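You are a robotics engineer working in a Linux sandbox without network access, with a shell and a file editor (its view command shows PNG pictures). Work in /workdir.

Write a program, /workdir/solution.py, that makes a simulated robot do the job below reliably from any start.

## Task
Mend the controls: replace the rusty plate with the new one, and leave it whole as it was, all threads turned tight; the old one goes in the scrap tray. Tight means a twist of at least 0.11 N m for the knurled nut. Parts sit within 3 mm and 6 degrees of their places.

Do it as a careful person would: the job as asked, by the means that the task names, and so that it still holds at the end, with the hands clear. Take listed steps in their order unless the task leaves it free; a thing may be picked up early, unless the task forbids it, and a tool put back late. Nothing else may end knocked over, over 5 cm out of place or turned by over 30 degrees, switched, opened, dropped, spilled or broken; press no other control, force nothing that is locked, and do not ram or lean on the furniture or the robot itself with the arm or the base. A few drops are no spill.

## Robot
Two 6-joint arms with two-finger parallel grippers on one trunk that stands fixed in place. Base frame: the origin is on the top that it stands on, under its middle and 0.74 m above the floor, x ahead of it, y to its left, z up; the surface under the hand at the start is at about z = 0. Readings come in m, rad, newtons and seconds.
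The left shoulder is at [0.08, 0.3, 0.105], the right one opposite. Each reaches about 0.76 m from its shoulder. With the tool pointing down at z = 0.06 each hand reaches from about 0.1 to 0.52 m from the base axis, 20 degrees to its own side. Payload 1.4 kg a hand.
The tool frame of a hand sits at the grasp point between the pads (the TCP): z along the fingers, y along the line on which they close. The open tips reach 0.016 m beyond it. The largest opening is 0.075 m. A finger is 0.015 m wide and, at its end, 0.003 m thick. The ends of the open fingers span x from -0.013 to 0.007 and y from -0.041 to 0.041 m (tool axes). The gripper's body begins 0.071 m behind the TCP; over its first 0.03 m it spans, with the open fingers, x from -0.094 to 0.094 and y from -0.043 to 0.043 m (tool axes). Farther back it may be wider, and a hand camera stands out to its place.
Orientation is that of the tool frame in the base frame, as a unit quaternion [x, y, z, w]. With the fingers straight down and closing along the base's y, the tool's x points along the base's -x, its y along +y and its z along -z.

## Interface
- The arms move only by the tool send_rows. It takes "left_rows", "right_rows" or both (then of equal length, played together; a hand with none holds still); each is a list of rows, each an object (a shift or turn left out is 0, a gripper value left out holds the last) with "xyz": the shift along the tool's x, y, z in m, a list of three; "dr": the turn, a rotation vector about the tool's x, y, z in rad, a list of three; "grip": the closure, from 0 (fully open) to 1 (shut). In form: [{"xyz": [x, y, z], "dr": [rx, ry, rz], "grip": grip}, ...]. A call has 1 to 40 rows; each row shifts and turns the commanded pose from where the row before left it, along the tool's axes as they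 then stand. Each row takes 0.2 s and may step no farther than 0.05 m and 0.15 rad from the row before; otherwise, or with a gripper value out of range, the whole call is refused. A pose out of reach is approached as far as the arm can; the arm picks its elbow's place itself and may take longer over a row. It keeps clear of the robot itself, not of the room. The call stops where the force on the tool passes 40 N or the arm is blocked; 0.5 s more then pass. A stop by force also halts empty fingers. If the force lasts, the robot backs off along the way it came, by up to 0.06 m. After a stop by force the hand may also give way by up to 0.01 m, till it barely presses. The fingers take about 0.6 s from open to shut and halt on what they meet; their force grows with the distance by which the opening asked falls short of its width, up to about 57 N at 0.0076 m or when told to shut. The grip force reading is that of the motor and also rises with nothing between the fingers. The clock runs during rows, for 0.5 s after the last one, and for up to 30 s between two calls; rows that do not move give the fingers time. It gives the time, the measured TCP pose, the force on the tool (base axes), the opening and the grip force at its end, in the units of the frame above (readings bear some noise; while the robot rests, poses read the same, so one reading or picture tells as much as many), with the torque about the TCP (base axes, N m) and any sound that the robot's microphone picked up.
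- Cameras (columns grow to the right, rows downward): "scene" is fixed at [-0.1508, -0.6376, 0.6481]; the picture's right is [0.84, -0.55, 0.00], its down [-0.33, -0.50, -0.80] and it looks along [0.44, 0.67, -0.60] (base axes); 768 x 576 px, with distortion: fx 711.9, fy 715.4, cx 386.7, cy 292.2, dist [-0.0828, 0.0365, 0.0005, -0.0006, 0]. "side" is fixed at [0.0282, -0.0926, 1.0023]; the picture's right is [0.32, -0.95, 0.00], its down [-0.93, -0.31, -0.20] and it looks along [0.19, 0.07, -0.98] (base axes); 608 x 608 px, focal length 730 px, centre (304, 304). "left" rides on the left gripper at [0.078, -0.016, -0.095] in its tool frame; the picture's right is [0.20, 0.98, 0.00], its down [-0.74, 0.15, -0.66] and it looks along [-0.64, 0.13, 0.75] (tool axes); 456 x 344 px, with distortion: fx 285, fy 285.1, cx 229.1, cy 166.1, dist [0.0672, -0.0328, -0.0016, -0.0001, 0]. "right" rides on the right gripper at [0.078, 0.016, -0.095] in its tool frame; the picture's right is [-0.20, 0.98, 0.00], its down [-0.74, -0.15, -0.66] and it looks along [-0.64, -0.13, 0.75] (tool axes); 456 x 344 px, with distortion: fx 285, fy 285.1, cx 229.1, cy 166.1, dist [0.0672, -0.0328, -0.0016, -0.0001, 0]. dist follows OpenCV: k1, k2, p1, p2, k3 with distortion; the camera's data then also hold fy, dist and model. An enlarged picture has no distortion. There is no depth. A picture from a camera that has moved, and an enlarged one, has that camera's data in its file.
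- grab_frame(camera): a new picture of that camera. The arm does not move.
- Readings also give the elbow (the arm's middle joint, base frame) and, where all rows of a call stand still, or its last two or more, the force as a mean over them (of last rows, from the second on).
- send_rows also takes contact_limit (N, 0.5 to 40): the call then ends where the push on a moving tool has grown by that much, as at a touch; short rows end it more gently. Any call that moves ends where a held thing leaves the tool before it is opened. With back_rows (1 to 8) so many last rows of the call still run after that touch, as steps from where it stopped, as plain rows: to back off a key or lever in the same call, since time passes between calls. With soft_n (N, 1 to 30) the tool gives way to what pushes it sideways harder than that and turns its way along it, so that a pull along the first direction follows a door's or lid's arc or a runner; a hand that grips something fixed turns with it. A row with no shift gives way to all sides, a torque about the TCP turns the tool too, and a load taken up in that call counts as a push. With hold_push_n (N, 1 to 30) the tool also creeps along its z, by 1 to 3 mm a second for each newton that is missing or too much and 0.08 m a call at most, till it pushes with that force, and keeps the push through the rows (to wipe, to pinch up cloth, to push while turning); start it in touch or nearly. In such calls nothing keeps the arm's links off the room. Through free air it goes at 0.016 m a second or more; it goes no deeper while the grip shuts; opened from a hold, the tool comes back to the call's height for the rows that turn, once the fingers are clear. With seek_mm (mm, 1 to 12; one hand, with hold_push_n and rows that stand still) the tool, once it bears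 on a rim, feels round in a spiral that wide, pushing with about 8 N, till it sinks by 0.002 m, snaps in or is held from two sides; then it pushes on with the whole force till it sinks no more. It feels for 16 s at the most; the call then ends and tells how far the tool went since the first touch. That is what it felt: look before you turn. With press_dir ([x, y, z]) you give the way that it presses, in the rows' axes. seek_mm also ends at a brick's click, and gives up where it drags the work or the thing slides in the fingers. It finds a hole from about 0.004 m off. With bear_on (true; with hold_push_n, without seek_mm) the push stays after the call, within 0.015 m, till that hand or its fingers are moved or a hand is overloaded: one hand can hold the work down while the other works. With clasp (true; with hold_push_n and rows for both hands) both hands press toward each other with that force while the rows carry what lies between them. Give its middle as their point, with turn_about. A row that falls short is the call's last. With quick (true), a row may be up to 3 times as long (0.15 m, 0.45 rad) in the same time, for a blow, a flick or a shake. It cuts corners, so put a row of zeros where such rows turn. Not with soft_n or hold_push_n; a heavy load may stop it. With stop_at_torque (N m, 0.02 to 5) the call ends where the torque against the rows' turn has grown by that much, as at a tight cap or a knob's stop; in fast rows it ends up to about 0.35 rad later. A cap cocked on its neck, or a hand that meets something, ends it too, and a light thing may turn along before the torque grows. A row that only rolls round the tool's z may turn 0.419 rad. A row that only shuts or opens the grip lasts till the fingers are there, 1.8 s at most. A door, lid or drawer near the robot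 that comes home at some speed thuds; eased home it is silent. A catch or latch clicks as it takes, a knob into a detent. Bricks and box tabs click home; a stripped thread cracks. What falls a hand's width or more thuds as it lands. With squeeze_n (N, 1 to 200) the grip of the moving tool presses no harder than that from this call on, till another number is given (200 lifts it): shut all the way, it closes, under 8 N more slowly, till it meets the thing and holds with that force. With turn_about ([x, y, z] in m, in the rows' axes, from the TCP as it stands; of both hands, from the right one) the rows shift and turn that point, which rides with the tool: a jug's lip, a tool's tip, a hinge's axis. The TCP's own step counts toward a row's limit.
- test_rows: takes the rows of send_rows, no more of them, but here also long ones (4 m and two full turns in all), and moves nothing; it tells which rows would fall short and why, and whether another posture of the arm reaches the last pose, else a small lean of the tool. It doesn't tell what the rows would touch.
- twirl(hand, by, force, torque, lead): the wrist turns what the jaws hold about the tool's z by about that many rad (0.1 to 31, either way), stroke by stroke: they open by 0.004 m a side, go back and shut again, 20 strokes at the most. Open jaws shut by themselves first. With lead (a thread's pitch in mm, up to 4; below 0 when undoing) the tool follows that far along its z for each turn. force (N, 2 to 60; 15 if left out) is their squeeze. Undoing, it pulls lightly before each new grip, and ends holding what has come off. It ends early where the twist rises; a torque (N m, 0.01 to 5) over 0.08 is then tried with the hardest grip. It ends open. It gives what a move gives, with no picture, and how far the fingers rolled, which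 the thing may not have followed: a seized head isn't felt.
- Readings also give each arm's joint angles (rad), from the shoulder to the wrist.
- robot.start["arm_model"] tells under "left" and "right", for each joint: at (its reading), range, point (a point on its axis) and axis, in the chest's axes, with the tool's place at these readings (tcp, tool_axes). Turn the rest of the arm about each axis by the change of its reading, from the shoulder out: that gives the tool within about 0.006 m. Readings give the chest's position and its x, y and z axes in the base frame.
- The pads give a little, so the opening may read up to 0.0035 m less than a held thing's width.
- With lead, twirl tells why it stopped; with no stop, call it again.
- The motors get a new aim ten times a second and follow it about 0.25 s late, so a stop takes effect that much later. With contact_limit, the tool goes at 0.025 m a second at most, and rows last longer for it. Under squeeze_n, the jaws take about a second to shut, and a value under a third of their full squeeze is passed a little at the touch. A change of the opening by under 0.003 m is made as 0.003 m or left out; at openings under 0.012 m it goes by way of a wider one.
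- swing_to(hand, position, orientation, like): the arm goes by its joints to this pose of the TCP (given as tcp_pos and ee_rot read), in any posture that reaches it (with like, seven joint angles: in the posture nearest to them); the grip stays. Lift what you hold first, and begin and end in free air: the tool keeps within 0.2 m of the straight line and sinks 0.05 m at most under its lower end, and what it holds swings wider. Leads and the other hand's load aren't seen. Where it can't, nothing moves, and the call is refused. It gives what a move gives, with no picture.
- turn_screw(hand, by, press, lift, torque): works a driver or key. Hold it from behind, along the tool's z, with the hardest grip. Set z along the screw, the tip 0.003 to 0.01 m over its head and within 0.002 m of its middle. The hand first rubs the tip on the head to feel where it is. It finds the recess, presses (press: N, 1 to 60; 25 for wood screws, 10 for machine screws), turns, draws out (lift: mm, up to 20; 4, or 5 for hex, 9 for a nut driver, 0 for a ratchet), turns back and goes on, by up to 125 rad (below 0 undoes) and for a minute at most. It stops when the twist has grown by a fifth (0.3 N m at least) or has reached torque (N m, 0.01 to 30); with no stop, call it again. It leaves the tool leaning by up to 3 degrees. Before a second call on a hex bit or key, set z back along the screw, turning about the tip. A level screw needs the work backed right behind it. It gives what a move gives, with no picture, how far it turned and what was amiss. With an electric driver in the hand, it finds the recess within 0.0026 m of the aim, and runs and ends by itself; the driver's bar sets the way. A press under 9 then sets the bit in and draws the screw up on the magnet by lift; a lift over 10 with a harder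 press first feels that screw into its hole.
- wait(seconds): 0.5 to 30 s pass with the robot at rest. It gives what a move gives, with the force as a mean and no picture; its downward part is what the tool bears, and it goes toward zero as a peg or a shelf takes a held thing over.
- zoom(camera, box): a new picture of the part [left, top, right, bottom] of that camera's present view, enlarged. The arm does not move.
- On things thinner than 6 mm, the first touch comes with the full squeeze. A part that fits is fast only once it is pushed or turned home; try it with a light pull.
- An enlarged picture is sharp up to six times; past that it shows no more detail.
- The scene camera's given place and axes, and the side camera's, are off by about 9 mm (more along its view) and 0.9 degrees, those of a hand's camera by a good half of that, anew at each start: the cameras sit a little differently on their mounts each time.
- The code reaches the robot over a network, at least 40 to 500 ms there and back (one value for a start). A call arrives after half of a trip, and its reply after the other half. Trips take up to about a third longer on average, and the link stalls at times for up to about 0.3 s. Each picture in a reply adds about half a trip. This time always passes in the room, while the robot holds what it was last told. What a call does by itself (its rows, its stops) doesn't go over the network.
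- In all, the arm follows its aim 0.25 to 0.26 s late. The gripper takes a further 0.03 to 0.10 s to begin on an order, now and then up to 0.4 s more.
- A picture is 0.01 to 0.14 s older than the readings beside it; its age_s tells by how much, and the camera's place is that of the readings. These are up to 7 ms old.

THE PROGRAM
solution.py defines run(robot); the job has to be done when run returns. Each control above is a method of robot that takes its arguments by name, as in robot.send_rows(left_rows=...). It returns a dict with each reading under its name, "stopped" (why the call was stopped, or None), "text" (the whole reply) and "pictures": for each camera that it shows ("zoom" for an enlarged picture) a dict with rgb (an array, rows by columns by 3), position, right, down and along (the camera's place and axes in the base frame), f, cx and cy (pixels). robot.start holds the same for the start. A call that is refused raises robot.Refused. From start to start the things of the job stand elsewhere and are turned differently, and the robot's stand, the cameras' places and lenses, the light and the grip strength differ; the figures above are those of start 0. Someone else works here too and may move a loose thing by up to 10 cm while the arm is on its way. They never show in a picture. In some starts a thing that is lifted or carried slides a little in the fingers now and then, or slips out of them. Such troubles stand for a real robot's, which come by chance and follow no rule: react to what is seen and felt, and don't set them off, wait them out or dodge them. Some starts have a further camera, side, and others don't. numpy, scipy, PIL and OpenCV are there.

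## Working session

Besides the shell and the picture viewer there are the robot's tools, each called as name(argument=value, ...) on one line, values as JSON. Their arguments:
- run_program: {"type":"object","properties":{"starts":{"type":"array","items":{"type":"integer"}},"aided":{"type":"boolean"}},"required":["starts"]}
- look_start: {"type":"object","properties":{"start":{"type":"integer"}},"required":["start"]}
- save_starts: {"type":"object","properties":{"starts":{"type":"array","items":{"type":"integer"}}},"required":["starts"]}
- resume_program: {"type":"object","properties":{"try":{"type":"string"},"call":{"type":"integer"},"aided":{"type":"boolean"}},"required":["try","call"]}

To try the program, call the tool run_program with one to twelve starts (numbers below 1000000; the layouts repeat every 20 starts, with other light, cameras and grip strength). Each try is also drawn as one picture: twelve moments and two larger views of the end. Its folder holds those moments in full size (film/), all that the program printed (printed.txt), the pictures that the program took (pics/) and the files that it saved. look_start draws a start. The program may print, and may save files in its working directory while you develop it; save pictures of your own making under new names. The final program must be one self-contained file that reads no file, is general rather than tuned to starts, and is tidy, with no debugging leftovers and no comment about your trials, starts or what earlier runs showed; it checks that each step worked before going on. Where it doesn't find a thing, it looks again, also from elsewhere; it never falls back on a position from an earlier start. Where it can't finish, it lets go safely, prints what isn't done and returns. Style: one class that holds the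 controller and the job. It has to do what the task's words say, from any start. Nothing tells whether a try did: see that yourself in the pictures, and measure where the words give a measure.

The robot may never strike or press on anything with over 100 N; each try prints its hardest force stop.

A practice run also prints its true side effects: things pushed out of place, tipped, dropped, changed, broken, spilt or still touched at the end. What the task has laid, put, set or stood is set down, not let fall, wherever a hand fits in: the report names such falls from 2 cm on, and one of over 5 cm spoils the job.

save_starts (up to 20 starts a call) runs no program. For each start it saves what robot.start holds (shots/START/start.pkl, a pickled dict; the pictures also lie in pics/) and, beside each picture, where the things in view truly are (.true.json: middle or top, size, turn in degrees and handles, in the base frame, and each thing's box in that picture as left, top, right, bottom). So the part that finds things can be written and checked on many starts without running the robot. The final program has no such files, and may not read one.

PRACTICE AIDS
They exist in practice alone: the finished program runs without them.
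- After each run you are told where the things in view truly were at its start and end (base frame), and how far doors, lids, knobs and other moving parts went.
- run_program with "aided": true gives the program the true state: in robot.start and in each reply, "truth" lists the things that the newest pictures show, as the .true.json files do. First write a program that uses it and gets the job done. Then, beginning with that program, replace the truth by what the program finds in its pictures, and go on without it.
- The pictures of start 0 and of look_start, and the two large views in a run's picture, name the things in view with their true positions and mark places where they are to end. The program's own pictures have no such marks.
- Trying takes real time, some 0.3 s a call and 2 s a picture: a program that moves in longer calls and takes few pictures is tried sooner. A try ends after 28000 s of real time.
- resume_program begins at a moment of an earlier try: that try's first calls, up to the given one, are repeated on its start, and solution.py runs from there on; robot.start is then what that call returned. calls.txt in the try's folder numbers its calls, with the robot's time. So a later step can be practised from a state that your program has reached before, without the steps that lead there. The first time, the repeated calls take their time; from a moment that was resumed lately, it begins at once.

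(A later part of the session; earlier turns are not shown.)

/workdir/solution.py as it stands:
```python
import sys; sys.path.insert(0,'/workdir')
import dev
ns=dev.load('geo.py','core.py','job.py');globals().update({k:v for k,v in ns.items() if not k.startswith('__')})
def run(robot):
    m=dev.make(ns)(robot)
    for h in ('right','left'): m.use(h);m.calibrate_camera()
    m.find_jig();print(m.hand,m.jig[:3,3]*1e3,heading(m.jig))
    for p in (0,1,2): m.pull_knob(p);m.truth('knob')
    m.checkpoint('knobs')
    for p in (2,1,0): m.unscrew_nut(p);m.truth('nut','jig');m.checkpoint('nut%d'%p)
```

run_program(starts=[5], aided=true)

```text
start 5: the program ran to its end; ended at 812 s after 399 calls; force stops 0; side effects: none; picture: runs/015_start5/film.png
truly, at the start (base frame, m): new plate middle [0.337, 0.251, 0.02], turned -108.0 degrees; knurled nut middle [0.282, 0.078, 0.047], turned -90.0 degrees; dome knob middle [0.282, 0.078, 0.062], turned -90.0 degrees; knurled nut middle [0.282, 0.03, 0.047], turned -90.0 degrees; dome knob middle [0.282, 0.03, 0.062], turned -90.0 degrees; knurled nut middle [0.282, -0.018, 0.047], turned -90.0 degrees; dome knob middle [0.282, -0.018, 0.062], turned -90.0 degrees; rusty plate middle [0.282, 0.03, 0.043], turned -90.0 degrees; scrap tray top [0.255, -0.243, 0.004], turned -75.0 degrees; control parts board middle [0.291, 0.265, 0.01], turned -108.0 degrees; scrap tray middle [0.255, -0.243, 0.014], turned -75.0 degrees; yellow patch lead middle [0.403, -0.516, 0.003]; blue patch lead middle [0.321, -0.516, 0.003]; red patch lead middle [0.239, -0.517, 0.003]; control jig middle [0.282, 0.03, 0.032], turned -90.0 degrees; control leaflet middle [0.565, 0.017, 0.133], turned -95.0 degrees
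truly, at the end (base frame, m): new plate middle [0.337, 0.251, 0.02], turned -108.0 degrees; knurled nut middle [0.204, 0.078, 0.003], turned -112.0 degrees; dome knob middle [0.362, 0.079, 0.009], turned -81.0 degrees; knurled nut middle [0.202, 0.031, 0.003], turned 9.0 degrees; dome knob middle [0.358, 0.028, 0.009], turned -81.0 degrees; knurled nut middle [0.207, -0.022, 0.003], turned -79.0 degrees; dome knob middle [0.36, -0.015, 0.009], turned -97.0 degrees; rusty plate middle [0.282, 0.03, 0.043], turned -90.0 degrees; scrap tray top [0.255, -0.243, 0.004], turned -75.0 degrees; control jig middle [0.282, 0.03, 0.032], turned -90.0 degrees; red patch lead middle [0.239, -0.517, 0.003]; scrap tray middle [0.255, -0.243, 0.014], turned -75.0 degrees; control parts board middle [0.291, 0.265, 0.01], turned -108.0 degrees; blue patch lead middle [0.321, -0.516, 0.003]; yellow patch lead middle [0.403, -0.516, 0.003]; red plug middle [0.219, -0.6, 0.006], turned 90.0 degrees
truly, parts that move: shipping box right back ear turns from 90 (shut) to 0 (open) degrees: 0 at the start, 0 to 0 on the way, 0 at the end
.0
[369] shut L t 740 tcp [ 3.6 49.7 59.7] lean [0.3 0.2] yaw -150.2 F [-0.8, 3.9, -0.4] Tz 0.09 w 15.0 26.6
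[370] rolled L t 744 tcp [-2.2 43.6 59.9] lean [-1.1 -0.9] yaw 54.8 F [-0.6, -0.8, 1.4] Tz -0.09 w 15.0 25.8
[372] back L t 749 tcp [ 0.7 47.3 60. ] lean [-0.6 -0.3] yaw -149.8 F [2.7, -4.3, 1.8] Tz 0.05 w 26.1 0.0
[373] shut L t 751 tcp [ 0.6 47.9 59.8] lean [-0.4 -0.1] yaw -150.3 F [0.4, -0.9, 2.3] Tz 0.06 w 15.0 26.5
[374] rolled L t 754 tcp [-0.3 46.7 60.2] lean [-0.6 -0.1] yaw 55.1 F [1.1, -0.7, 1.9] Tz -0.06 w 15.0 26.3
[376] back L t 760 tcp [ 1.9 48.9 59.6] lean [-0.3  0. ] yaw -149.8 F [3.5, -3.3, 1.9] Tz 0.09 w 26.1 0.8
[377] shut L t 761 tcp [ 1.9 48.5 59.6] lean [-0.1  0.1] yaw -150.0 F [-0.9, 0.1, 0.0] Tz 0.06 w 15.0 26.1
[378] rolled L t 765 tcp [-0.8 45.7 60. ] lean [-0.5 -0.9] yaw 55.3 F [2.9, -2.9, 3.3] Tz -0.09 w 15.0 26.0
[380] back L t 770 tcp [ 2.7 50.5 60. ] lean [0.2 1. ] yaw -150.3 F [-0.4, 1.3, -0.1] Tz 0.08 w 25.8 0.0
[381] shut L t 772 tcp [ 2.5 49.1 59.9] lean [0.4 0.3] yaw -150.4 F [0.6, 0.8, -0.7] Tz -0.01 w 15.0 27.6
[382] rolled L t 776 tcp [-1.4 44.7 60.1] lean [-0.6 -1.1] yaw 55.0 F [3.2, -3.9, 4.0] Tz -0.08 w 15.0 27.0
[384] back L t 781 tcp [ 2.5 48.9 59.8] lean [-0.4  0.2] yaw -149.7 F [1.0, 0.4, 2.5] Tz 0.07 w 25.8 0.1
[385] shut L t 783 tcp [ 1.9 48.6 59.7] lean [-0.1 -0.2] yaw -150.1 F [2.6, -1.2, 1.1] Tz 0.04 w 15.0 26.9
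[386] rolled L t 786 tcp [-0.9 45.4 60.2] lean [-0.7 -0.7] yaw 55.0 F [5.6, -3.4, 1.8] Tz -0.05 w 15.0 27.2
[388] back L t 792 tcp [ 0.4 47.1 59.9] lean [-0.5 -0.3] yaw -150.0 F [3.0, -3.2, 1.8] Tz 0.07 w 25.8 0.1
[389] shut L t 793 tcp [ 0.8 48.2 59.9] lean [-0.4 -0.4] yaw -150.3 F [-0.5, -1.3, 1.3] Tz 0.03 w 15.0 27.0
[390] rolled L t 797 tcp [-0.3 46.  60.3] lean [-0.7 -0. ] yaw 55.1 F [5.2, -2.8, 1.3] Tz -0.08 w 14.7 26.3
[391] pulled L t 798 tcp [-0.9 47.3 64.4] lean [-1.   0.1] yaw 55.5 F [0.5, 0.4, -2.2] Tz -0.01 w 14.7 26.9
[394] bare: shown 1.00 odd 0.000 light 0.05 L t 804 tcp [-78.5  48.9  91.8] lean [-0.4  0.9] yaw -59.9 F [1.6, -2.0, 1.2] Tz 0.02 w 14.7 26.5
[396] parking L t 808 tcp [-79.8  48.1  16.3] lean [-0.3  0.5] yaw -60.3 F [0.0, -0.6, 3.9] Tz 0.0 w 14.7 26.9
   [399] fit nut share 0.96 n 78 sigma [0.3  0.28 0.62] at [-79.41  48.61   0.24]
   truth [('knurled', [0.204, 0.078, 0.003], -112.0, 0), ('knurled', [0.202, 0.031, 0.003], 9.0, 0), ('knurled', [0.207, -0.022, 0.003], -79.0, 0), ('control', [0.282, 0.03, 0.032], -90.0, 0)]
CHECKPOINT nut0 call 399 t 811.1 real 1079
```

```bash
cd /workdir; grep -vE "\] (back|shut|rolled)" runs/015_start5/printed.txt | cut -c1-175; grep -E "\] (back|shut|rolled)" runs/015_start5/printed.txt | cut -c1-150 | sed -n '1,9p;70,78p'; tail -12 runs/015_start5/calls.txt | cut -c1-150
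```

```text
   [4] fit tips share 1.00 n 152 sigma [0.13 0.18 0.19] at [ 282.83 -323.55  143.29]
   [9] fit tips share 1.00 n 154 sigma [0.13 0.15 0.17] at [278.23 325.3  141.88]
   [13] fit jig share 1.00 n 264 sigma [0.12 0.08 0.2 ] at [275.69  45.3   -0.59]
left [275.69  45.3    0.  ] 0.0571328547415006
   [31] send_rows says: heard: pop
[33] bare: shown 1.00 odd 0.000 light 0.14 L t 39 tcp [80.2 46.3 93.4] lean [-0.4  0.1] yaw -38.3 F [-8.1, 4.8, -3.5] Tz -0.05 w 17.7 43.3
[35] parking L t 43 tcp [80.3 45.7 17.1] lean [-0.  -0.2] yaw -38.2 F [0.8, -0.7, 2.0] Tz 0.02 w 17.7 43.2
   [38] fit knob share 0.58 n 59 sigma [0.44 0.19 0.99] at [80.02 47.57  0.27]
   truth [('dome kn', [0.362, 0.079, 0.009], -81.0, 0), ('dome kn', [0.282, 0.03, 0.062], -90.0, 0), ('dome kn', [0.282, -0.018, 0.062], -90.0, 0)]
   [52] send_rows says: heard: pop
[54] bare: shown 1.00 odd 0.000 light 0.05 L t 65 tcp [74.9 -0.2 93.7] lean [ 1.  -0.4] yaw -44.1 F [-7.7, 6.4, -3.1] Tz 0.0 w 18.0 42.9
[56] parking L t 69 tcp [76.8 -2.5 17.5] lean [-0.   0.5] yaw -44.1 F [1.2, -1.8, 1.3] Tz 0.01 w 18.0 42.6
   [59] fit knob share 0.91 n 95 sigma [0.3  0.16 0.72] at [75.56 -1.99  0.7 ]
   truth [('dome kn', [0.362, 0.079, 0.009], -81.0, 0), ('dome kn', [0.358, 0.028, 0.009], -81.0, 0), ('dome kn', [0.282, -0.018, 0.062], -90.0, 0)]
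   [62] fit jig share 0.98 n 278 sigma [0.11 0.09 0.2 ] at [ 6.81 -6.68  3.13]
   [71] fit jig share 0.87 n 223 sigma [0.1 0.1 0.2] at [ 1.19 -1.44  0.02]
   [74] fit jig share 0.87 n 244 sigma [0.08 0.09 0.17] at [-0.2   0.16 -0.48]
   [81] send_rows says: heard: pop
[83] bare: shown 1.00 odd 0.000 light -0.04 R t 105 tcp [ 74.5 -46.1  94.8] lean [-0.1  0.3] yaw 42.4 F [-5.6, -5.1, -3.1] Tz 0.03 w 17.7 42.9
[86] parking R t 110 tcp [ 77.6 -46.6  17.8] lean [-0.2  0.2] yaw 42.2 F [-4.3, -3.0, 0.8] Tz -0.05 w 17.7 42.8
   [89] fit knob share 0.81 n 84 sigma [0.28 0.19 0.71] at [ 75.9  -47.83   0.2 ]
   truth [('dome kn', [0.362, 0.079, 0.009], -81.0, 0), ('dome kn', [0.358, 0.028, 0.009], -81.0, 0), ('dome kn', [0.36, -0.015, 0.009], -97.0, 0)]
CHECKPOINT knobs call 89 t 112.8 real 109
[142] pulled R t 239 tcp [  2.9 -48.7  66.5] lean [ 0.9 -0.6] yaw 153.6 F [-0.8, -3.6, -1.6] Tz -0.01 w 15.3 26.3
[145] bare: shown 1.00 odd 0.000 light -0.08 R t 245 tcp [-76.3 -53.4  91.3] lean [-0.2 -1.9] yaw 61.3 F [3.3, 6.1, 2.4] Tz 0.08 w 15.0 28.1
[147] parking R t 249 tcp [-79.  -52.8  17.2] lean [-0.  -1.7] yaw 61.5 F [1.0, 1.6, 4.6] Tz 0.02 w 15.0 28.0
   [150] fit nut share 0.97 n 78 sigma [0.31 0.36 0.65] at [-75.78 -48.79   0.67]
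   truth [('knurled', [0.282, 0.078, 0.047], -90.0, 0), ('knurled', [0.282, 0.03, 0.047], -90.0, 0), ('knurled', [0.207, -0.022, 0.003], -79.0, 0), ('control', [0.282, 0.03, 0
CHECKPOINT nut2 call 150 t 252.1 real 325
[203] pulled L t 381 tcp [ 1.5  3.  63.5] lean [-0.2  0.8] yaw 50.0 F [1.5, -1.4, -0.9] Tz -0.05 w 14.7 26.2
[209] pulled L t 394 tcp [ 2.9  3.1 63.4] lean [0.2 0.7] yaw 50.0 F [-0.3, 1.8, -1.2] Tz -0.07 w 14.7 27.5
[215] pulled L t 407 tcp [ 2.9  2.8 62.3] lean [0.3 0.6] yaw 50.0 F [-0.9, 0.6, -0.3] Tz 0.01 w 14.7 26.9
[221] pulled L t 421 tcp [ 2.   3.1 62.4] lean [0.1 0.7] yaw 50.1 F [1.1, -0.3, -1.5] Tz 0.01 w 14.7 26.9
[227] pulled L t 434 tcp [-0.1  2.1 63.5] lean [-0.3  0.4] yaw 50.1 F [-1.8, 3.5, -1.6] Tz -0.11 w 15.0 26.4
[233] pulled L t 447 tcp [ 1.5  2.5 62.6] lean [0.1 0.8] yaw 50.0 F [-1.8, 1.7, -2.7] Tz -0.04 w 15.0 26.7
[239] pulled L t 461 tcp [ 2.   2.4 61.9] lean [0.1 0.7] yaw 50.0 F [1.1, -0.3, -0.4] Tz -0.01 w 15.0 27.0
[245] pulled L t 474 tcp [ 2.8  3.5 62. ] lean [0.4 0.6] yaw 50.2 F [0.9, 1.9, -1.6] Tz -0.01 w 15.0 26.5
[251] pulled L t 488 tcp [-2.  -1.5 63.3] lean [-0.6 -0.5] yaw 49.8 F [-0.1, -0.5, -0.7] Tz -0.03 w 15.0 26.0
[257] pulled L t 501 tcp [ 1.6  2.6 62.7] lean [0.2 0.6] yaw 50.0 F [-0.1, -0.2, -2.1] Tz -0.05 w 15.0 28.0
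[263] pulled L t 514 tcp [ 2.8  3.3 62. ] lean [0.3 0.8] yaw 50.1 F [-0.6, 1.0, -3.5] Tz -0.03 w 15.0 26.8
[269] pulled L t 527 tcp [ 2.7  2.8 62.7] lean [0.5 0.9] yaw 50.1 F [1.4, -1.0, -0.1] Tz -0.03 w 15.0 27.0
[275] pulled L t 540 tcp [-2.3 -2.  63.3] lean [-0.5 -0.3] yaw 49.7 F [0.2, -0.5, -2.2] Tz -0.05 w 15.0 27.4
[281] pulled L t 554 tcp [ 1.3  2.3 63. ] lean [0.2 0.4] yaw 50.2 F [0.3, -0.2, -1.1] Tz -0.02 w 14.7 27.3
[287] pulled L t 567 tcp [ 2.9  3.6 62.1] lean [0.6 0.9] yaw 50.1 F [1.1, 0.4, -0.4] Tz -0.01 w 14.4 27.9
[293] pulled L t 580 tcp [ 3.2  4.3 63.4] lean [0.7 1.1] yaw 50.4 F [0.7, 1.9, -1.4] Tz -0.05 w 14.4 28.8
[299] pulled L t 594 tcp [ 1.2  4.2 63.3] lean [0.3 0.8] yaw 50.1 F [-1.2, 2.7, -2.5] Tz -0.01 w 15.0 27.2
[305] pulled L t 606 tcp [ 3.1  3.8 61.4] lean [0.5 0.7] yaw 50.0 F [-1.6, 2.8, -2.6] Tz -0.07 w 15.0 26.6
[311] pulled L t 620 tcp [-1.4 -1.7 62.4] lean [-0.3 -0.2] yaw 50.0 F [-0.1, 0.0, -1.3] Tz -0.06 w 15.0 27.3
[317] pulled L t 633 tcp [-3.3 -4.6 62.6] lean [-0.6 -0.8] yaw 49.5 F [0.0, -0.7, 0.0] Tz -0.08 w 14.7 26.4
[323] pulled L t 646 tcp [ 3.3  4.1 62.1] lean [0.7 0.8] yaw 50.3 F [0.4, 2.0, -2.7] Tz -0.06 w 14.7 27.4
[329] pulled L t 660 tcp [ 3.4  3.9 61.1] lean [0.6 0.7] yaw 50.3 F [0.6, 1.3, -0.3] Tz -0.02 w 14.4 28.8
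[333] bare: shown 1.00 odd 0.000 light -0.09 L t 668 tcp [-76.9  -5.   89.6] lean [-0.2 -0.5] yaw -64.6 F [2.1, -3.1, 1.0] Tz 0.05 w 14.4 28.7
[335] parking L t 671 tcp [-78.   -4.1  16.3] lean [ 0.  -1.1] yaw -64.9 F [2.0, -2.7, 5.3] Tz -0.05 w 14.4 28.6
   [338] fit nut share 0.93 n 76 sigma [0.25 0.26 0.57] at [-80.86   2.86   0.29]
   truth [('knurled', [0.282, 0.078, 0.047], -90.0, 0), ('knurled', [0.202, 0.031, 0.003], 9.0, 0), ('knurled', [0.207, -0.022, 0.003], -79.0, 0), ('control', [0.282, 0.03, 0.
CHECKPOINT nut1 call 338 t 674.1 real 865
[391] pulled L t 798 tcp [-0.9 47.3 64.4] lean [-1.   0.1] yaw 55.5 F [0.5, 0.4, -2.2] Tz -0.01 w 14.7 26.9
[394] bare: shown 1.00 odd 0.000 light 0.05 L t 804 tcp [-78.5  48.9  91.8] lean [-0.4  0.9] yaw -59.9 F [1.6, -2.0, 1.2] Tz 0.02 w 14.7 26.5
[396] parking L t 808 tcp [-79.8  48.1  16.3] lean [-0.3  0.5] yaw -60.3 F [0.0, -0.6, 3.9] Tz 0.0 w 14.7 26.9
   [399] fit nut share 0.96 n 78 sigma [0.3  0.28 0.62] at [-79.41  48.61   0.24]
   truth [('knurled', [0.204, 0.078, 0.003], -112.0, 0), ('knurled', [0.202, 0.031, 0.003], 9.0, 0), ('knurled', [0.207, -0.022, 0.003], -79.0, 0), ('control', [0.282, 0.03, 0
CHECKPOINT nut0 call 399 t 811.1 real 1079
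[99] back R t 126 tcp [ -5.7 -42.7  60.1] lean [-1.3  0.5] yaw -51.5 F [3.4, 4.5, 1.7] Tz 0.06 w 25.8 0.0
[100] shut R t 128 tcp [ -4.6 -43.1  59.7] lean [-0.8  0.5] yaw -51.9 F [-1.4, 1.2, 1.3] Tz -0.01 w 14.7 56.1
[101] rolled R t 131 tcp [  5.1 -47.4  61.7] lean [ 1.5 -0.2] yaw 153.0 F [4.3, 2.4, 5.1] Tz -0.05 w 14.7 56.2
[103] back R t 137 tcp [ -5.9 -45.3  59.8] lean [-1.1  0.4] yaw -51.5 F [3.0, 3.4, 1.4] Tz 0.06 w 25.5 0.0
[104] shut R t 139 tcp [ -2.8 -45.7  59.7] lean [-0.8  0.7] yaw -52.1 F [1.5, 1.5, 1.6] Tz 0.04 w 14.7 26.8
[105] rolled R t 142 tcp [  2.3 -46.4  61.6] lean [0.5 0.1] yaw 153.3 F [1.7, 2.8, 5.2] Tz -0.06 w 14.7 26.5
[107] back R t 148 tcp [ -4.2 -43.6  59.9] lean [-1.3  0.4] yaw -51.5 F [2.1, 4.1, 2.4] Tz 0.04 w 25.8 0.0
[108] shut R t 150 tcp [ -3.8 -44.2  59.6] lean [-1.1  0.4] yaw -51.9 F [-4.7, -3.2, -0.9] Tz -0.03 w 15.0 26.4
[109] rolled R t 154 tcp [  4.6 -47.3  61.7] lean [ 0.8 -0. ] yaw 153.0 F [1.7, 3.6, 2.7] Tz -0.08 w 15.0 27.6
[212] back L t 400 tcp [-1.3 -2.9 60. ] lean [-0.4 -0.8] yaw -155.7 F [0.5, -3.1, 2.8] Tz 0.07 w 25.8 0.3
[213] shut L t 402 tcp [-2.1 -0.6 60.6] lean [-0.1 -0.2] yaw -156.1 F [3.4, -4.5, 2.2] Tz -0.06 w 14.7 26.8
[214] rolled L t 406 tcp [ 2.6  1.4 60.4] lean [0.5 0.5] yaw 49.6 F [3.3, -1.7, 2.6] Tz -0.1 w 14.7 26.9
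[218] back L t 414 tcp [-0.7 -3.1 60.3] lean [-0.5 -0.8] yaw -155.7 F [2.9, -4.3, 1.4] Tz 0.04 w 25.8 0.1
[219] shut L t 415 tcp [-0.7 -0.3 60. ] lean [-0.3 -0.2] yaw -156.0 F [0.5, -0.5, 0.8] Tz 0.02 w 14.7 26.5
[220] rolled L t 419 tcp [ 3.7  2.2 59.9] lean [0.3 0.5] yaw 49.8 F [-2.2, 1.0, 1.0] Tz -0.04 w 14.7 26.0
[224] back L t 427 tcp [-0.2 -1.1 60.1] lean [-0.6 -0.5] yaw -155.6 F [-0.3, -0.6, 1.5] Tz 0.07 w 25.8 0.4
[225] shut L t 429 tcp [-0.1  0.4 59.8] lean [-0.4 -0.1] yaw -155.9 F [0.9, -1.0, 1.8] Tz 0.02 w 15.0 26.4
[226] rolled L t 432 tcp [ 3.   1.8 60. ] lean [0.  0.1] yaw 50.0 F [3.5, -3.4, 2.4] Tz -0.1 w 15.0 26.5
388 791.5 s send_rows
389 793.0 s send_rows
390 796.8 s send_rows
391 798.2 s send_rows
392 800.2 s send_rows
393 804.5 s send_rows
394 804.8 s grab_frame
395 806.8 s send_rows
396 808.2 s send_rows
397 809.4 s send_rows
398 811.1 s send_rows
399 811.4 s zoom
```

```bash
cd /workdir && ls -la && wc -l geo.py core.py job.py dev.py shapefit.py solution.py && cat geo.py
```

```text
total 117180
drwxr-xr-x  8 agent agent     4096 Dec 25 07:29 .
drwxr-xr-x 22 root  root      4096 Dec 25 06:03 ..
drwxr-xr-x  2 agent agent     4096 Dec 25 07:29 __pycache__
-rw-r--r--  1 agent agent    15976 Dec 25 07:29 core.py
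-rw-r--r--  1 agent agent    15170 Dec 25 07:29 core0.py
-rw-r--r--  1 agent agent     3830 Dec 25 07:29 dev.py
-rw-r--r--  1 agent agent 59896219 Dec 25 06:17 fit1.pkl
-rw-r--r--  1 agent agent 59896219 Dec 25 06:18 fit2.pkl
-rw-r--r--  1 agent agent    17242 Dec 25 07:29 geo.py
-rw-r--r--  1 agent agent    16227 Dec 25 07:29 geo0.py
-rw-r--r--  1 agent agent     1461 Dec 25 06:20 he.pkl
-rw-r--r--  1 agent agent     7344 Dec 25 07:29 job.py
-rw-r--r--  1 agent agent     2231 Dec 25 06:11 lib0.py
-rw-r--r--  1 agent agent      571 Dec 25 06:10 mont.py
drwxr-xr-x  2 agent agent     4096 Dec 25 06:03 pics
drwxr-xr-x 19 agent agent     4096 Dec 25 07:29 runs
-rw-r--r--  1 agent agent     3286 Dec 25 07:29 shapefit.py
drwxr-xr-x 22 agent agent     4096 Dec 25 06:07 shots
-rw-r--r--  1 agent agent      494 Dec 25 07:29 solution.py
drwxr-xr-x  3 agent agent     4096 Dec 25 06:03 start0
-rw-r--r--  1 agent agent     1033 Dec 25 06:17 t1.py
-rw-r--r--  1 agent agent     2764 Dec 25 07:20 t10.py
-rw-r--r--  1 agent agent     1710 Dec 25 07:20 t11.py
-rw-r--r--  1 agent agent     1715 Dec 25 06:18 t2.py
-rw-r--r--  1 agent agent     1866 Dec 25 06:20 t3.py
-rw-r--r--  1 agent agent      515 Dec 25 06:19 t4.py
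-rw-r--r--  1 agent agent     3525 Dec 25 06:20 t5.py
-rw-r--r--  1 agent agent     2552 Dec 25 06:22 t6.py
-rw-r--r--  1 agent agent      942 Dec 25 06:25 t7.py
-rw-r--r--  1 agent agent     1831 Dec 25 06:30 t8.py
-rw-r--r--  1 agent agent     1104 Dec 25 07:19 t9.py
drwxr-xr-x  2 agent agent     4096 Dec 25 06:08 v
-rw-r--r--  1 agent agent     9811 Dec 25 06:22 vis0.py
  362 geo.py
  327 core.py
  148 job.py
   56 dev.py
   44 shapefit.py
   10 solution.py
  947 total
"""Replace the rusty control plate: knobs and nuts off, plates swapped, nuts and knobs on again."""
from types import SimpleNamespace

import cv2
import numpy as np
from scipy.spatial.transform import Rotation

MM = 0.001
SIDE = {"left": 1, "right": -1}
JOINTS = [0, 1, 3, 4, 5, 6]      # the readings that belong to joints which move
SHOULDER = (0.06, 0.3)           # the upright axis of the left arm
OPEN = 75 * MM
TIP = 16 * MM                    # from the TCP to the ends of the fingers

# The jig's frame lies on the table under the middle post, with y along the row of posts.
POSTS = (48 * MM, 0.0, -48 * MM)
PLATE_SEAT = 42 * MM
NUT_SEAT = 44 * MM
KNOB_SEAT = 52 * MM
BUSH_TOP = 51 * MM
SHAFT_TOP = 63 * MM
PITCH = 0.75 * MM
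THREAD = 6.1 * 2 * np.pi         # the turn between a loose nut and a seated one
CLEAR = 95 * MM                  # a TCP height at which fingers and their load pass over the jig


# ---------------------------------------------------------------- poses

def pose(position=(0, 0, 0), rotation=(0, 0, 0)):
    """A 4x4 pose from a position and a rotation vector or matrix."""
    result = np.eye(4)
    rotation = np.asarray(rotation, float)
    result[:3, :3] = rotation if rotation.ndim == 2 else cv2.Rodrigues(rotation)[0]
    result[:3, 3] = position
    return result


def inverse(frame):
    return pose(-frame[:3, :3].T @ frame[:3, 3], frame[:3, :3].T)


def apply(frame, points):
    return np.asarray(points, float) @ frame[:3, :3].T + frame[:3, 3]


def twist(frame):
    """Position and rotation vector of a pose, as six numbers."""
    return np.r_[frame[:3, 3], Rotation.from_matrix(frame[:3, :3]).as_rotvec()]


def gap(start, end):
    """Shift and turn from one pose to another, in the axes that both are given in."""
    turn = Rotation.from_matrix(end[:3, :3] @ start[:3, :3].T).as_rotvec()
    return np.r_[end[:3, 3] - start[:3, 3], turn]


def lever(arm):
    """Takes a small shift and turn at one point to those at another, which lies arm away."""
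    result = np.eye(6)
    result[:3, 3:] = np.cross(np.eye(3), arm).T
    return result


def heading(frame):
    """Turn about the vertical, read from the y axis, for an upright thing or a lowered tool."""
    return float(np.arctan2(-frame[0, 1], frame[1, 1]))


def upright(position, yaw=0.0):
    return pose(position, (0, 0, yaw))


def pointing_down(position, yaw):
    return upright(position, yaw) @ pose(rotation=(0, np.pi, 0))


def raised(frame, height):
    return pose((0, 0, height)) @ frame


def wrap(angle, period=2 * np.pi):
    return (angle + period / 2) % period - period / 2


# ---------------------------------------------------------------- shapes
# A solid is the convex hull of its vertices, grown by a radius. Its channel names the picture
# channel that is higher inside its outline than outside; without one it only hides other solids.

def solid(vertices, channel=None, radius=0.0):
    return SimpleNamespace(vertices=np.asarray(vertices, float), channel=channel, radius=radius)


def block(size_x, size_y, foot, top, channel=None, radius=0.0):
    x, y = size_x / 2 - radius, size_y / 2 - radius
    corners = [(i * x, j * y, z) for i in (-1, 1) for j in (-1, 1) for z in (foot + radius, top - radius)]
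    return solid(corners, channel, radius)


def turned(profile, channel=None, centres=((0, 0),)):
    """A round solid from (radius, height) pairs in mm; with more centres, the hull of all."""
    angle = np.linspace(0, 2 * np.pi, 32, endpoint=False)
    rings = [np.c_[x + r * np.cos(angle), y + r * np.sin(angle), np.full(32, z)]
             for x, y in centres for r, z in profile]
    return solid(np.concatenate(rings) * MM, channel)


def placed(shape, frame, tracked=True):
    return solid(apply(frame, shape.vertices), shape.channel if tracked else None, shape.radius)


def fingertips(width):
    tip = np.array([(6.6, 2.95, 14.9), (6.6, 2, 16), (-4.1, 2.95, 16), (6.2, -0.1, 15.4), (-4.1, -0.1, 15.4),
                    (6.5, -0.1, -2), (-20.1, -0.1, -2), (6.5, 6.05, -2)]) * MM
    return [solid((tip + (0, width / 2, 0)) * (1, side, 1), "dark") for side in (-1, 1)]


def gripper(width):
    root = np.array([(x, y, z) for z, near, far, thick in ((-1, 7, -20, 6.5), (-68, 16, -60, 24))
                     for x in (near, far) for y in (0, thick)]) * MM
    roots = [solid((root + (0, width / 2, 0)) * (1, side, 1)) for side in (-1, 1)]
    return fingertips(width) + roots + [block(44 * MM, 90 * MM, -100 * MM, -71 * MM)]


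JIG_BASE = block(90.2 * MM, 200 * MM, 1.6 * MM, 13 * MM, "dark", 1.4 * MM)
JIG_BLOCK = block(63.6 * MM, 159.5 * MM, 13 * MM, 26.2 * MM, "warm", 0.5 * MM)
JIG_WIRING = placed(block(16 * MM, 116 * MM, 28 * MM, 40 * MM), pose((21 * MM, 0, 0)))
POT = turned([(12, 26), (12, 42)])
BUSH = turned([(4.7, 44), (4.7, 51)], "brass")
SHAFT = turned([(3, 51), (3, 62), (2, 63)])
PLATE = turned([(17, 0), (17, 2)], "cool", [(0, -63), (0, 63)])
NUT = turned([(7.9, 0), (7.9, 6)], "brass")
KNOB = turned([(9.2, 0), (9.2, 14.5), (8.5, 16.3), (6.5, 17.8), (3.5, 18.7), (0.5, 19)], "black")

# Of each loose part: its shape, the openings at which it is held, how far the fingers open for it,
# how hard they squeeze, and how high above its foot their tips take it.
PARTS = {
    "knob": SimpleNamespace(shape=KNOB, widths=(16.8 * MM, 20.5 * MM), opening=38 * MM, squeeze=45, tips=1.5 * MM),
    "nut": SimpleNamespace(shape=NUT, widths=(13 * MM, 16.7 * MM), opening=30 * MM, squeeze=30, tips=0.0),
    "plate": SimpleNamespace(shape=PLATE, widths=(30 * MM, 36 * MM), opening=52 * MM, squeeze=30, tips=-5 * MM),
}


# ---------------------------------------------------------------- pictures

def make_view(picture, white=None):
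    """An undistorted picture with the colour channels in which outlines are sought."""
    rgb, focal = picture["rgb"], picture["f"]
    centre = np.array([picture["cx"], picture["cy"]]) - 0.5
    if "dist" in picture:
        ideal = np.array([[focal, 0, centre[0]], [0, focal, centre[1]], [0, 0, 1]])
        actual = ideal.copy()
        actual[1, 1] = picture["fy"]
        maps = cv2.initUndistortRectifyMap(actual, np.array(picture["dist"], float), None, ideal,
                                           rgb.shape[1::-1], cv2.CV_32FC1)
        rgb = cv2.remap(rgb, *maps, cv2.INTER_CUBIC, borderMode=cv2.BORDER_REPLICATE)
    colour = rgb.astype(np.float32)
    if white is None:
        level = colour.mean(2)
        grey = (np.ptp(colour, axis=2) < 0.22 * level) & (level > 70) & (level < 190)
        white = np.median(colour[grey], 0) if grey.sum() > 200 else np.full(3, 128, np.float32)
    red, green, blue = np.moveaxis(colour / white, 2, 0)
    third = (red + green + blue) / 3 + 0.05
    channels = {"light": np.log(third), "warm": (red - blue) / third,
                "brass": (green - blue) / third, "red": (red - green) / third}
    channels["dark"] = -channels["light"]
    channels["cool"] = -channels["warm"]
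    channels["black"] = channels["dark"] / 2 + channels["cool"]
    axes = np.stack([picture["right"], picture["down"], picture["along"]], 1)
    return SimpleNamespace(rgb=rgb, colour=colour, focal=focal, centre=centre, white=white, channels=channels,
                           size=np.array(rgb.shape[1::-1]), hidden=np.zeros(rgb.shape[:2], np.uint8),
                           camera=pose(picture["position"], Rotation.from_matrix(axes).as_matrix()))


def project(view, points):
    return points[..., :2] / points[..., 2:] * view.focal + view.centre


def inside(view, pixels, margin=4):
    return ((pixels > margin) & (pixels < view.size - 1 - margin)).all(-1)


def sample(image, pixels):
    flat = pixels.reshape(-1, *pixels.shape[-2:]).astype(np.float32)
    values = cv2.remap(image, flat[..., 0], flat[..., 1], cv2.INTER_LINEAR, borderMode=cv2.BORDER_REPLICATE)
    return values.reshape(pixels.shape[:-1] + image.shape[2:])


def paint(view, mask, shape, frame, margin):
    """Mark the pixels that a solid covers, given its pose in the camera, and a margin in m."""
    points = apply(frame, shape.vertices)
    if points[:, 2].max() < 0.01:
        return
    points[:, 2] = np.maximum(points[:, 2], 0.004)
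    pixels = np.clip(project(view, points), -8000, 8000).astype(np.float32)
    hull = cv2.convexHull(pixels).round().astype(np.int32)
    border = (margin + shape.radius) * view.focal / max(points[:, 2].max(), 0.1)
    cv2.fillConvexPoly(mask, hull, 1)
    cv2.polylines(mask, [hull], True, 1, int(2 * border + 1))


def outline(view, shape, frame, step):
    """Points along a solid's outline, in the camera's frame, and their outward normals in the picture."""
    points = apply(frame, shape.vertices)
    if points[:, 2].min() < 0.01:
        return np.zeros((0, 3)), np.zeros((0, 2))
    pixels = project(view, points)
    first = cv2.convexHull(pixels.astype(np.float32), returnPoints=False)[:, 0]
    second = np.roll(first, -1)
    sides = pixels[second] - pixels[first]
    lengths = np.linalg.norm(sides, axis=1)
    run = np.r_[0, np.cumsum(lengths)]
    stations = np.arange(step / 2, run[-1], step)
    side = np.searchsorted(run, stations) - 1
    share = ((stations - run[side]) / lengths[side])[:, None]
    start, end = points[first[side]], points[second[side]]
    share = share * start[:, 2:] / (share * start[:, 2:] + (1 - share) * end[:, 2:])
    found = start + share * (end - start)
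    normals = np.c_[sides[side, 1], -sides[side, 0]] / lengths[side, None]
    outward = np.c_[normals, -(normals * found[:, :2]).sum(1) / found[:, 2]]
    return found + shape.radius * outward / np.linalg.norm(outward, axis=1)[:, None], normals


def visible_outlines(view, solids, frame, step, clip=True):
    """(channel, points, normals) of each tracked solid, where no solid before it in the list hides it."""
    mask = view.hidden.copy() if clip else np.zeros_like(view.hidden)
    result = []
    for shape in solids:
        if shape.channel:
            points, normals = outline(view, shape, frame, step)
            pixels = project(view, points)
            shown = inside(view, pixels)
            keep = shown.copy() if clip else np.ones(len(points), bool)
            columns, rows = pixels[shown].round().astype(int).T
            keep[shown] = mask[rows, columns] == 0
            if keep.any():
                result.append((shape.channel, points[keep], normals[keep]))
        paint(view, mask, shape, frame, 0.8 * MM)
    return result


def find_edges(view, channel, pixels, normals, reach):
    """How far outward from each pixel the channel falls most steeply, and a weight for that edge."""
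    steps = np.arange(-reach - 3.5, reach + 3.51, 0.5)
    lines = pixels[:, None] + steps[None, :, None] * normals[:, None]
    along = np.c_[-normals[:, 1], normals[:, 0]][:, None]
    taps = np.arange(-6, 7, dtype=np.float32)
    kernel = -taps * np.exp(-taps ** 2 / 8)

    def fall_of(image):
        profile = sum(sample(image, lines + k * along) for k in (-1.5, 0, 1.5)) / 3
        return cv2.filter2D(profile, -1, kernel[None] / kernel[:6].sum())[:, 4:-4]

    steps, row = steps[4:-4], np.arange(len(pixels))
    fall = fall_of(view.channels[channel])
    best = np.argmax((fall * np.exp(-0.5 * (steps / reach) ** 2))[:, 1:-1], 1) + 1
    strength = fall[row, best]
    # The channels are ratios, which shift a blurred edge; the plain colours place it truly.
    colours = fall_of(view.colour)
    fall = (colours * colours[row, best][:, None]).sum(2)
    for _ in range(3):
        climb = (fall[row, best + 1] > fall[row, best]) * 1 - (fall[row, best - 1] > fall[row, best])
        best = np.clip(best + climb, 1, len(steps) - 2)
    before, peak, after = fall[row, best - 1], fall[row, best], fall[row, best + 1]
    offset = np.clip(0.5 * (before - after) / np.minimum(before - 2 * peak + after, -1e-9), -1, 1)
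    weight = np.clip((strength - 0.05) / 0.15, 0, 1) * (peak >= np.maximum(before, after))
    return steps[best] + 0.5 * offset, weight


def sweep(view, frame, outlines, shifts, yaws=(0.0,), blur=2.0):
    """The best of a thing's poses on a grid of shifts and turns in its own frame, by edge contrast."""
    smooth, best, best_score = {}, frame, -np.inf
    clear = (view.hidden == 0).astype(np.float32)
    for yaw in yaws:
        score = np.zeros(len(shifts))
        for channel, points, normals in outlines(frame @ upright((0, 0, 0), yaw), 4 * blur, False):
            if channel not in smooth:
                smooth[channel] = cv2.GaussianBlur(view.channels[channel], (0, 0), blur)
            pixels = project(view, points[None] + (shifts @ frame[:3, :3].T)[:, None])
            fall = (sample(smooth[channel], pixels - 2 * blur * normals)
                    - sample(smooth[channel], pixels + 2 * blur * normals))
            score += (np.clip(fall, -0.3, 0.5) * inside(view, pixels) * sample(clear, pixels)).sum(1)
        if score.max() > best_score:
            best, best_score = frame @ upright(shifts[score.argmax()], yaw), score.max()
    return best


def grid(span, step, heights=(0.0,)):
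    line = np.arange(-span, span + step / 2, step)
    return np.stack(np.meshgrid(line, line, heights), -1).reshape(-1, 3)


def fit(view, frame, outlines, spread, reaches, prior=None, step=4.0):
    """Refine a thing's pose in the camera till its outlines lie on the picture's edges.

    spread gives how far the pose may stray from the prior: three shifts and three turns in the
    thing's own frame. The result tells the share of outline points that found their edge, their
    number, and the information that they hold about those six values.
    """
    prior = frame if prior is None else prior
    stiffness = np.diag(1 / np.square(spread))
    for reach in reaches:
        groups = outlines(frame, step, True)
        if not groups:
            return SimpleNamespace(frame=frame, share=0.0, count=0, information=np.zeros((6, 6)))
        edges = [find_edges(view, channel, project(view, points), normals, reach)
                 for channel, points, normals in groups]
        offsets, weights = (np.concatenate(part) for part in zip(*edges))
        points, normals = (np.concatenate(part) for part in list(zip(*groups))[1:])
        rough = max(1.0, 0.25 * MM * view.focal / np.median(points[:, 2]))
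        pull = np.c_[normals, -(normals * points[:, :2]).sum(1) / points[:, 2]] * view.focal / points[:, 2:]
        pull = pull @ frame[:3, :3]
        jacobian = np.c_[pull, np.cross(apply(inverse(frame), points), pull)]
        strayed = twist(inverse(prior) @ frame)
        change = np.zeros(6)
        for round_ in range(6):
            scale = max(0.6 * rough, reach / 3 * 0.7 ** round_)
            robust = weights / (1 + ((offsets - jacobian @ change) / scale) ** 2) ** 2 / rough ** 2
            information = jacobian.T @ (robust[:, None] * jacobian)
            change = np.linalg.solve(information + stiffness, jacobian.T @ (robust * offsets) - stiffness @ strayed)
        good = (np.abs(offsets - jacobian @ change) < 1.2 * rough) & (weights > 0.3)
        frame = frame @ pose(change[:3], change[3:])
    return SimpleNamespace(frame=frame, share=good.mean(), count=int(good.sum()), information=information)


def outlines_of(view, solids):
    return lambda frame, step, clip: visible_outlines(view, solids, frame, step, clip)


def patches(view, mask, height):
    """Patches of a pixel mask as rectangles on the level plane at a height, the largest first."""
    mask = cv2.morphologyEx((mask & (view.hidden == 0)).astype(np.uint8), cv2.MORPH_OPEN, np.ones((2, 2)))
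    mask = cv2.morphologyEx(mask, cv2.MORPH_CLOSE, np.ones((5, 5)))
    border = cv2.dilate(view.hidden, np.ones((7, 7)))
    result = []
    for contour in cv2.findContours(mask, cv2.RETR_EXTERNAL, cv2.CHAIN_APPROX_NONE)[0]:
        pixels = contour[:, 0]
        rays = np.c_[(pixels - view.centre) / view.focal, np.ones(len(pixels))] @ view.camera[:3, :3].T
        if len(pixels) < 12 or rays[:, 2].max() > -0.15:
            continue
        eye = view.camera[:3, 3]
        flat = (eye + rays * ((height - eye[2]) / rays[:, 2:]))[:, :2].astype(np.float32)
        middle, sides, angle = cv2.minAreaRect(flat)
        yaw = np.radians(angle) + (np.pi / 2 if sides[0] > sides[1] else 0)
        cut = not inside(view, pixels, 2).all() or border[pixels[:, 1], pixels[:, 0]].any()
        result.append(SimpleNamespace(middle=np.array(middle), length=max(sides), width=min(sides), cut=cut,
                                      yaw=wrap(yaw, np.pi), area=cv2.contourArea(flat)))
    return sorted(result, key=lambda patch: -patch.area)


def coloured(view, kind):
    """The pixels whose colour, against that of the table, is the colour of a kind of thing."""
    light, warm, brass, red = (cv2.GaussianBlur(view.channels[name], (0, 0), 1.0)
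                               for name in ("light", "warm", "brass", "red"))
    if kind == "jig":
        return (warm > 0.25) & (red > 0.15) & (red < 0.8) & (red > 0.9 * brass) & (light < 0.1)
    if kind == "tray":
        return (red > 0.6) & (brass < 0.2 * red)
    if kind == "board":
        return (brass > 0.2) & (red < brass) & (light > -0.2)
    if kind == "nut":
        return (brass > 0.5) & (red < 1.1 * brass)
    return (light < -0.6) & (np.abs(warm) < 0.25)
```

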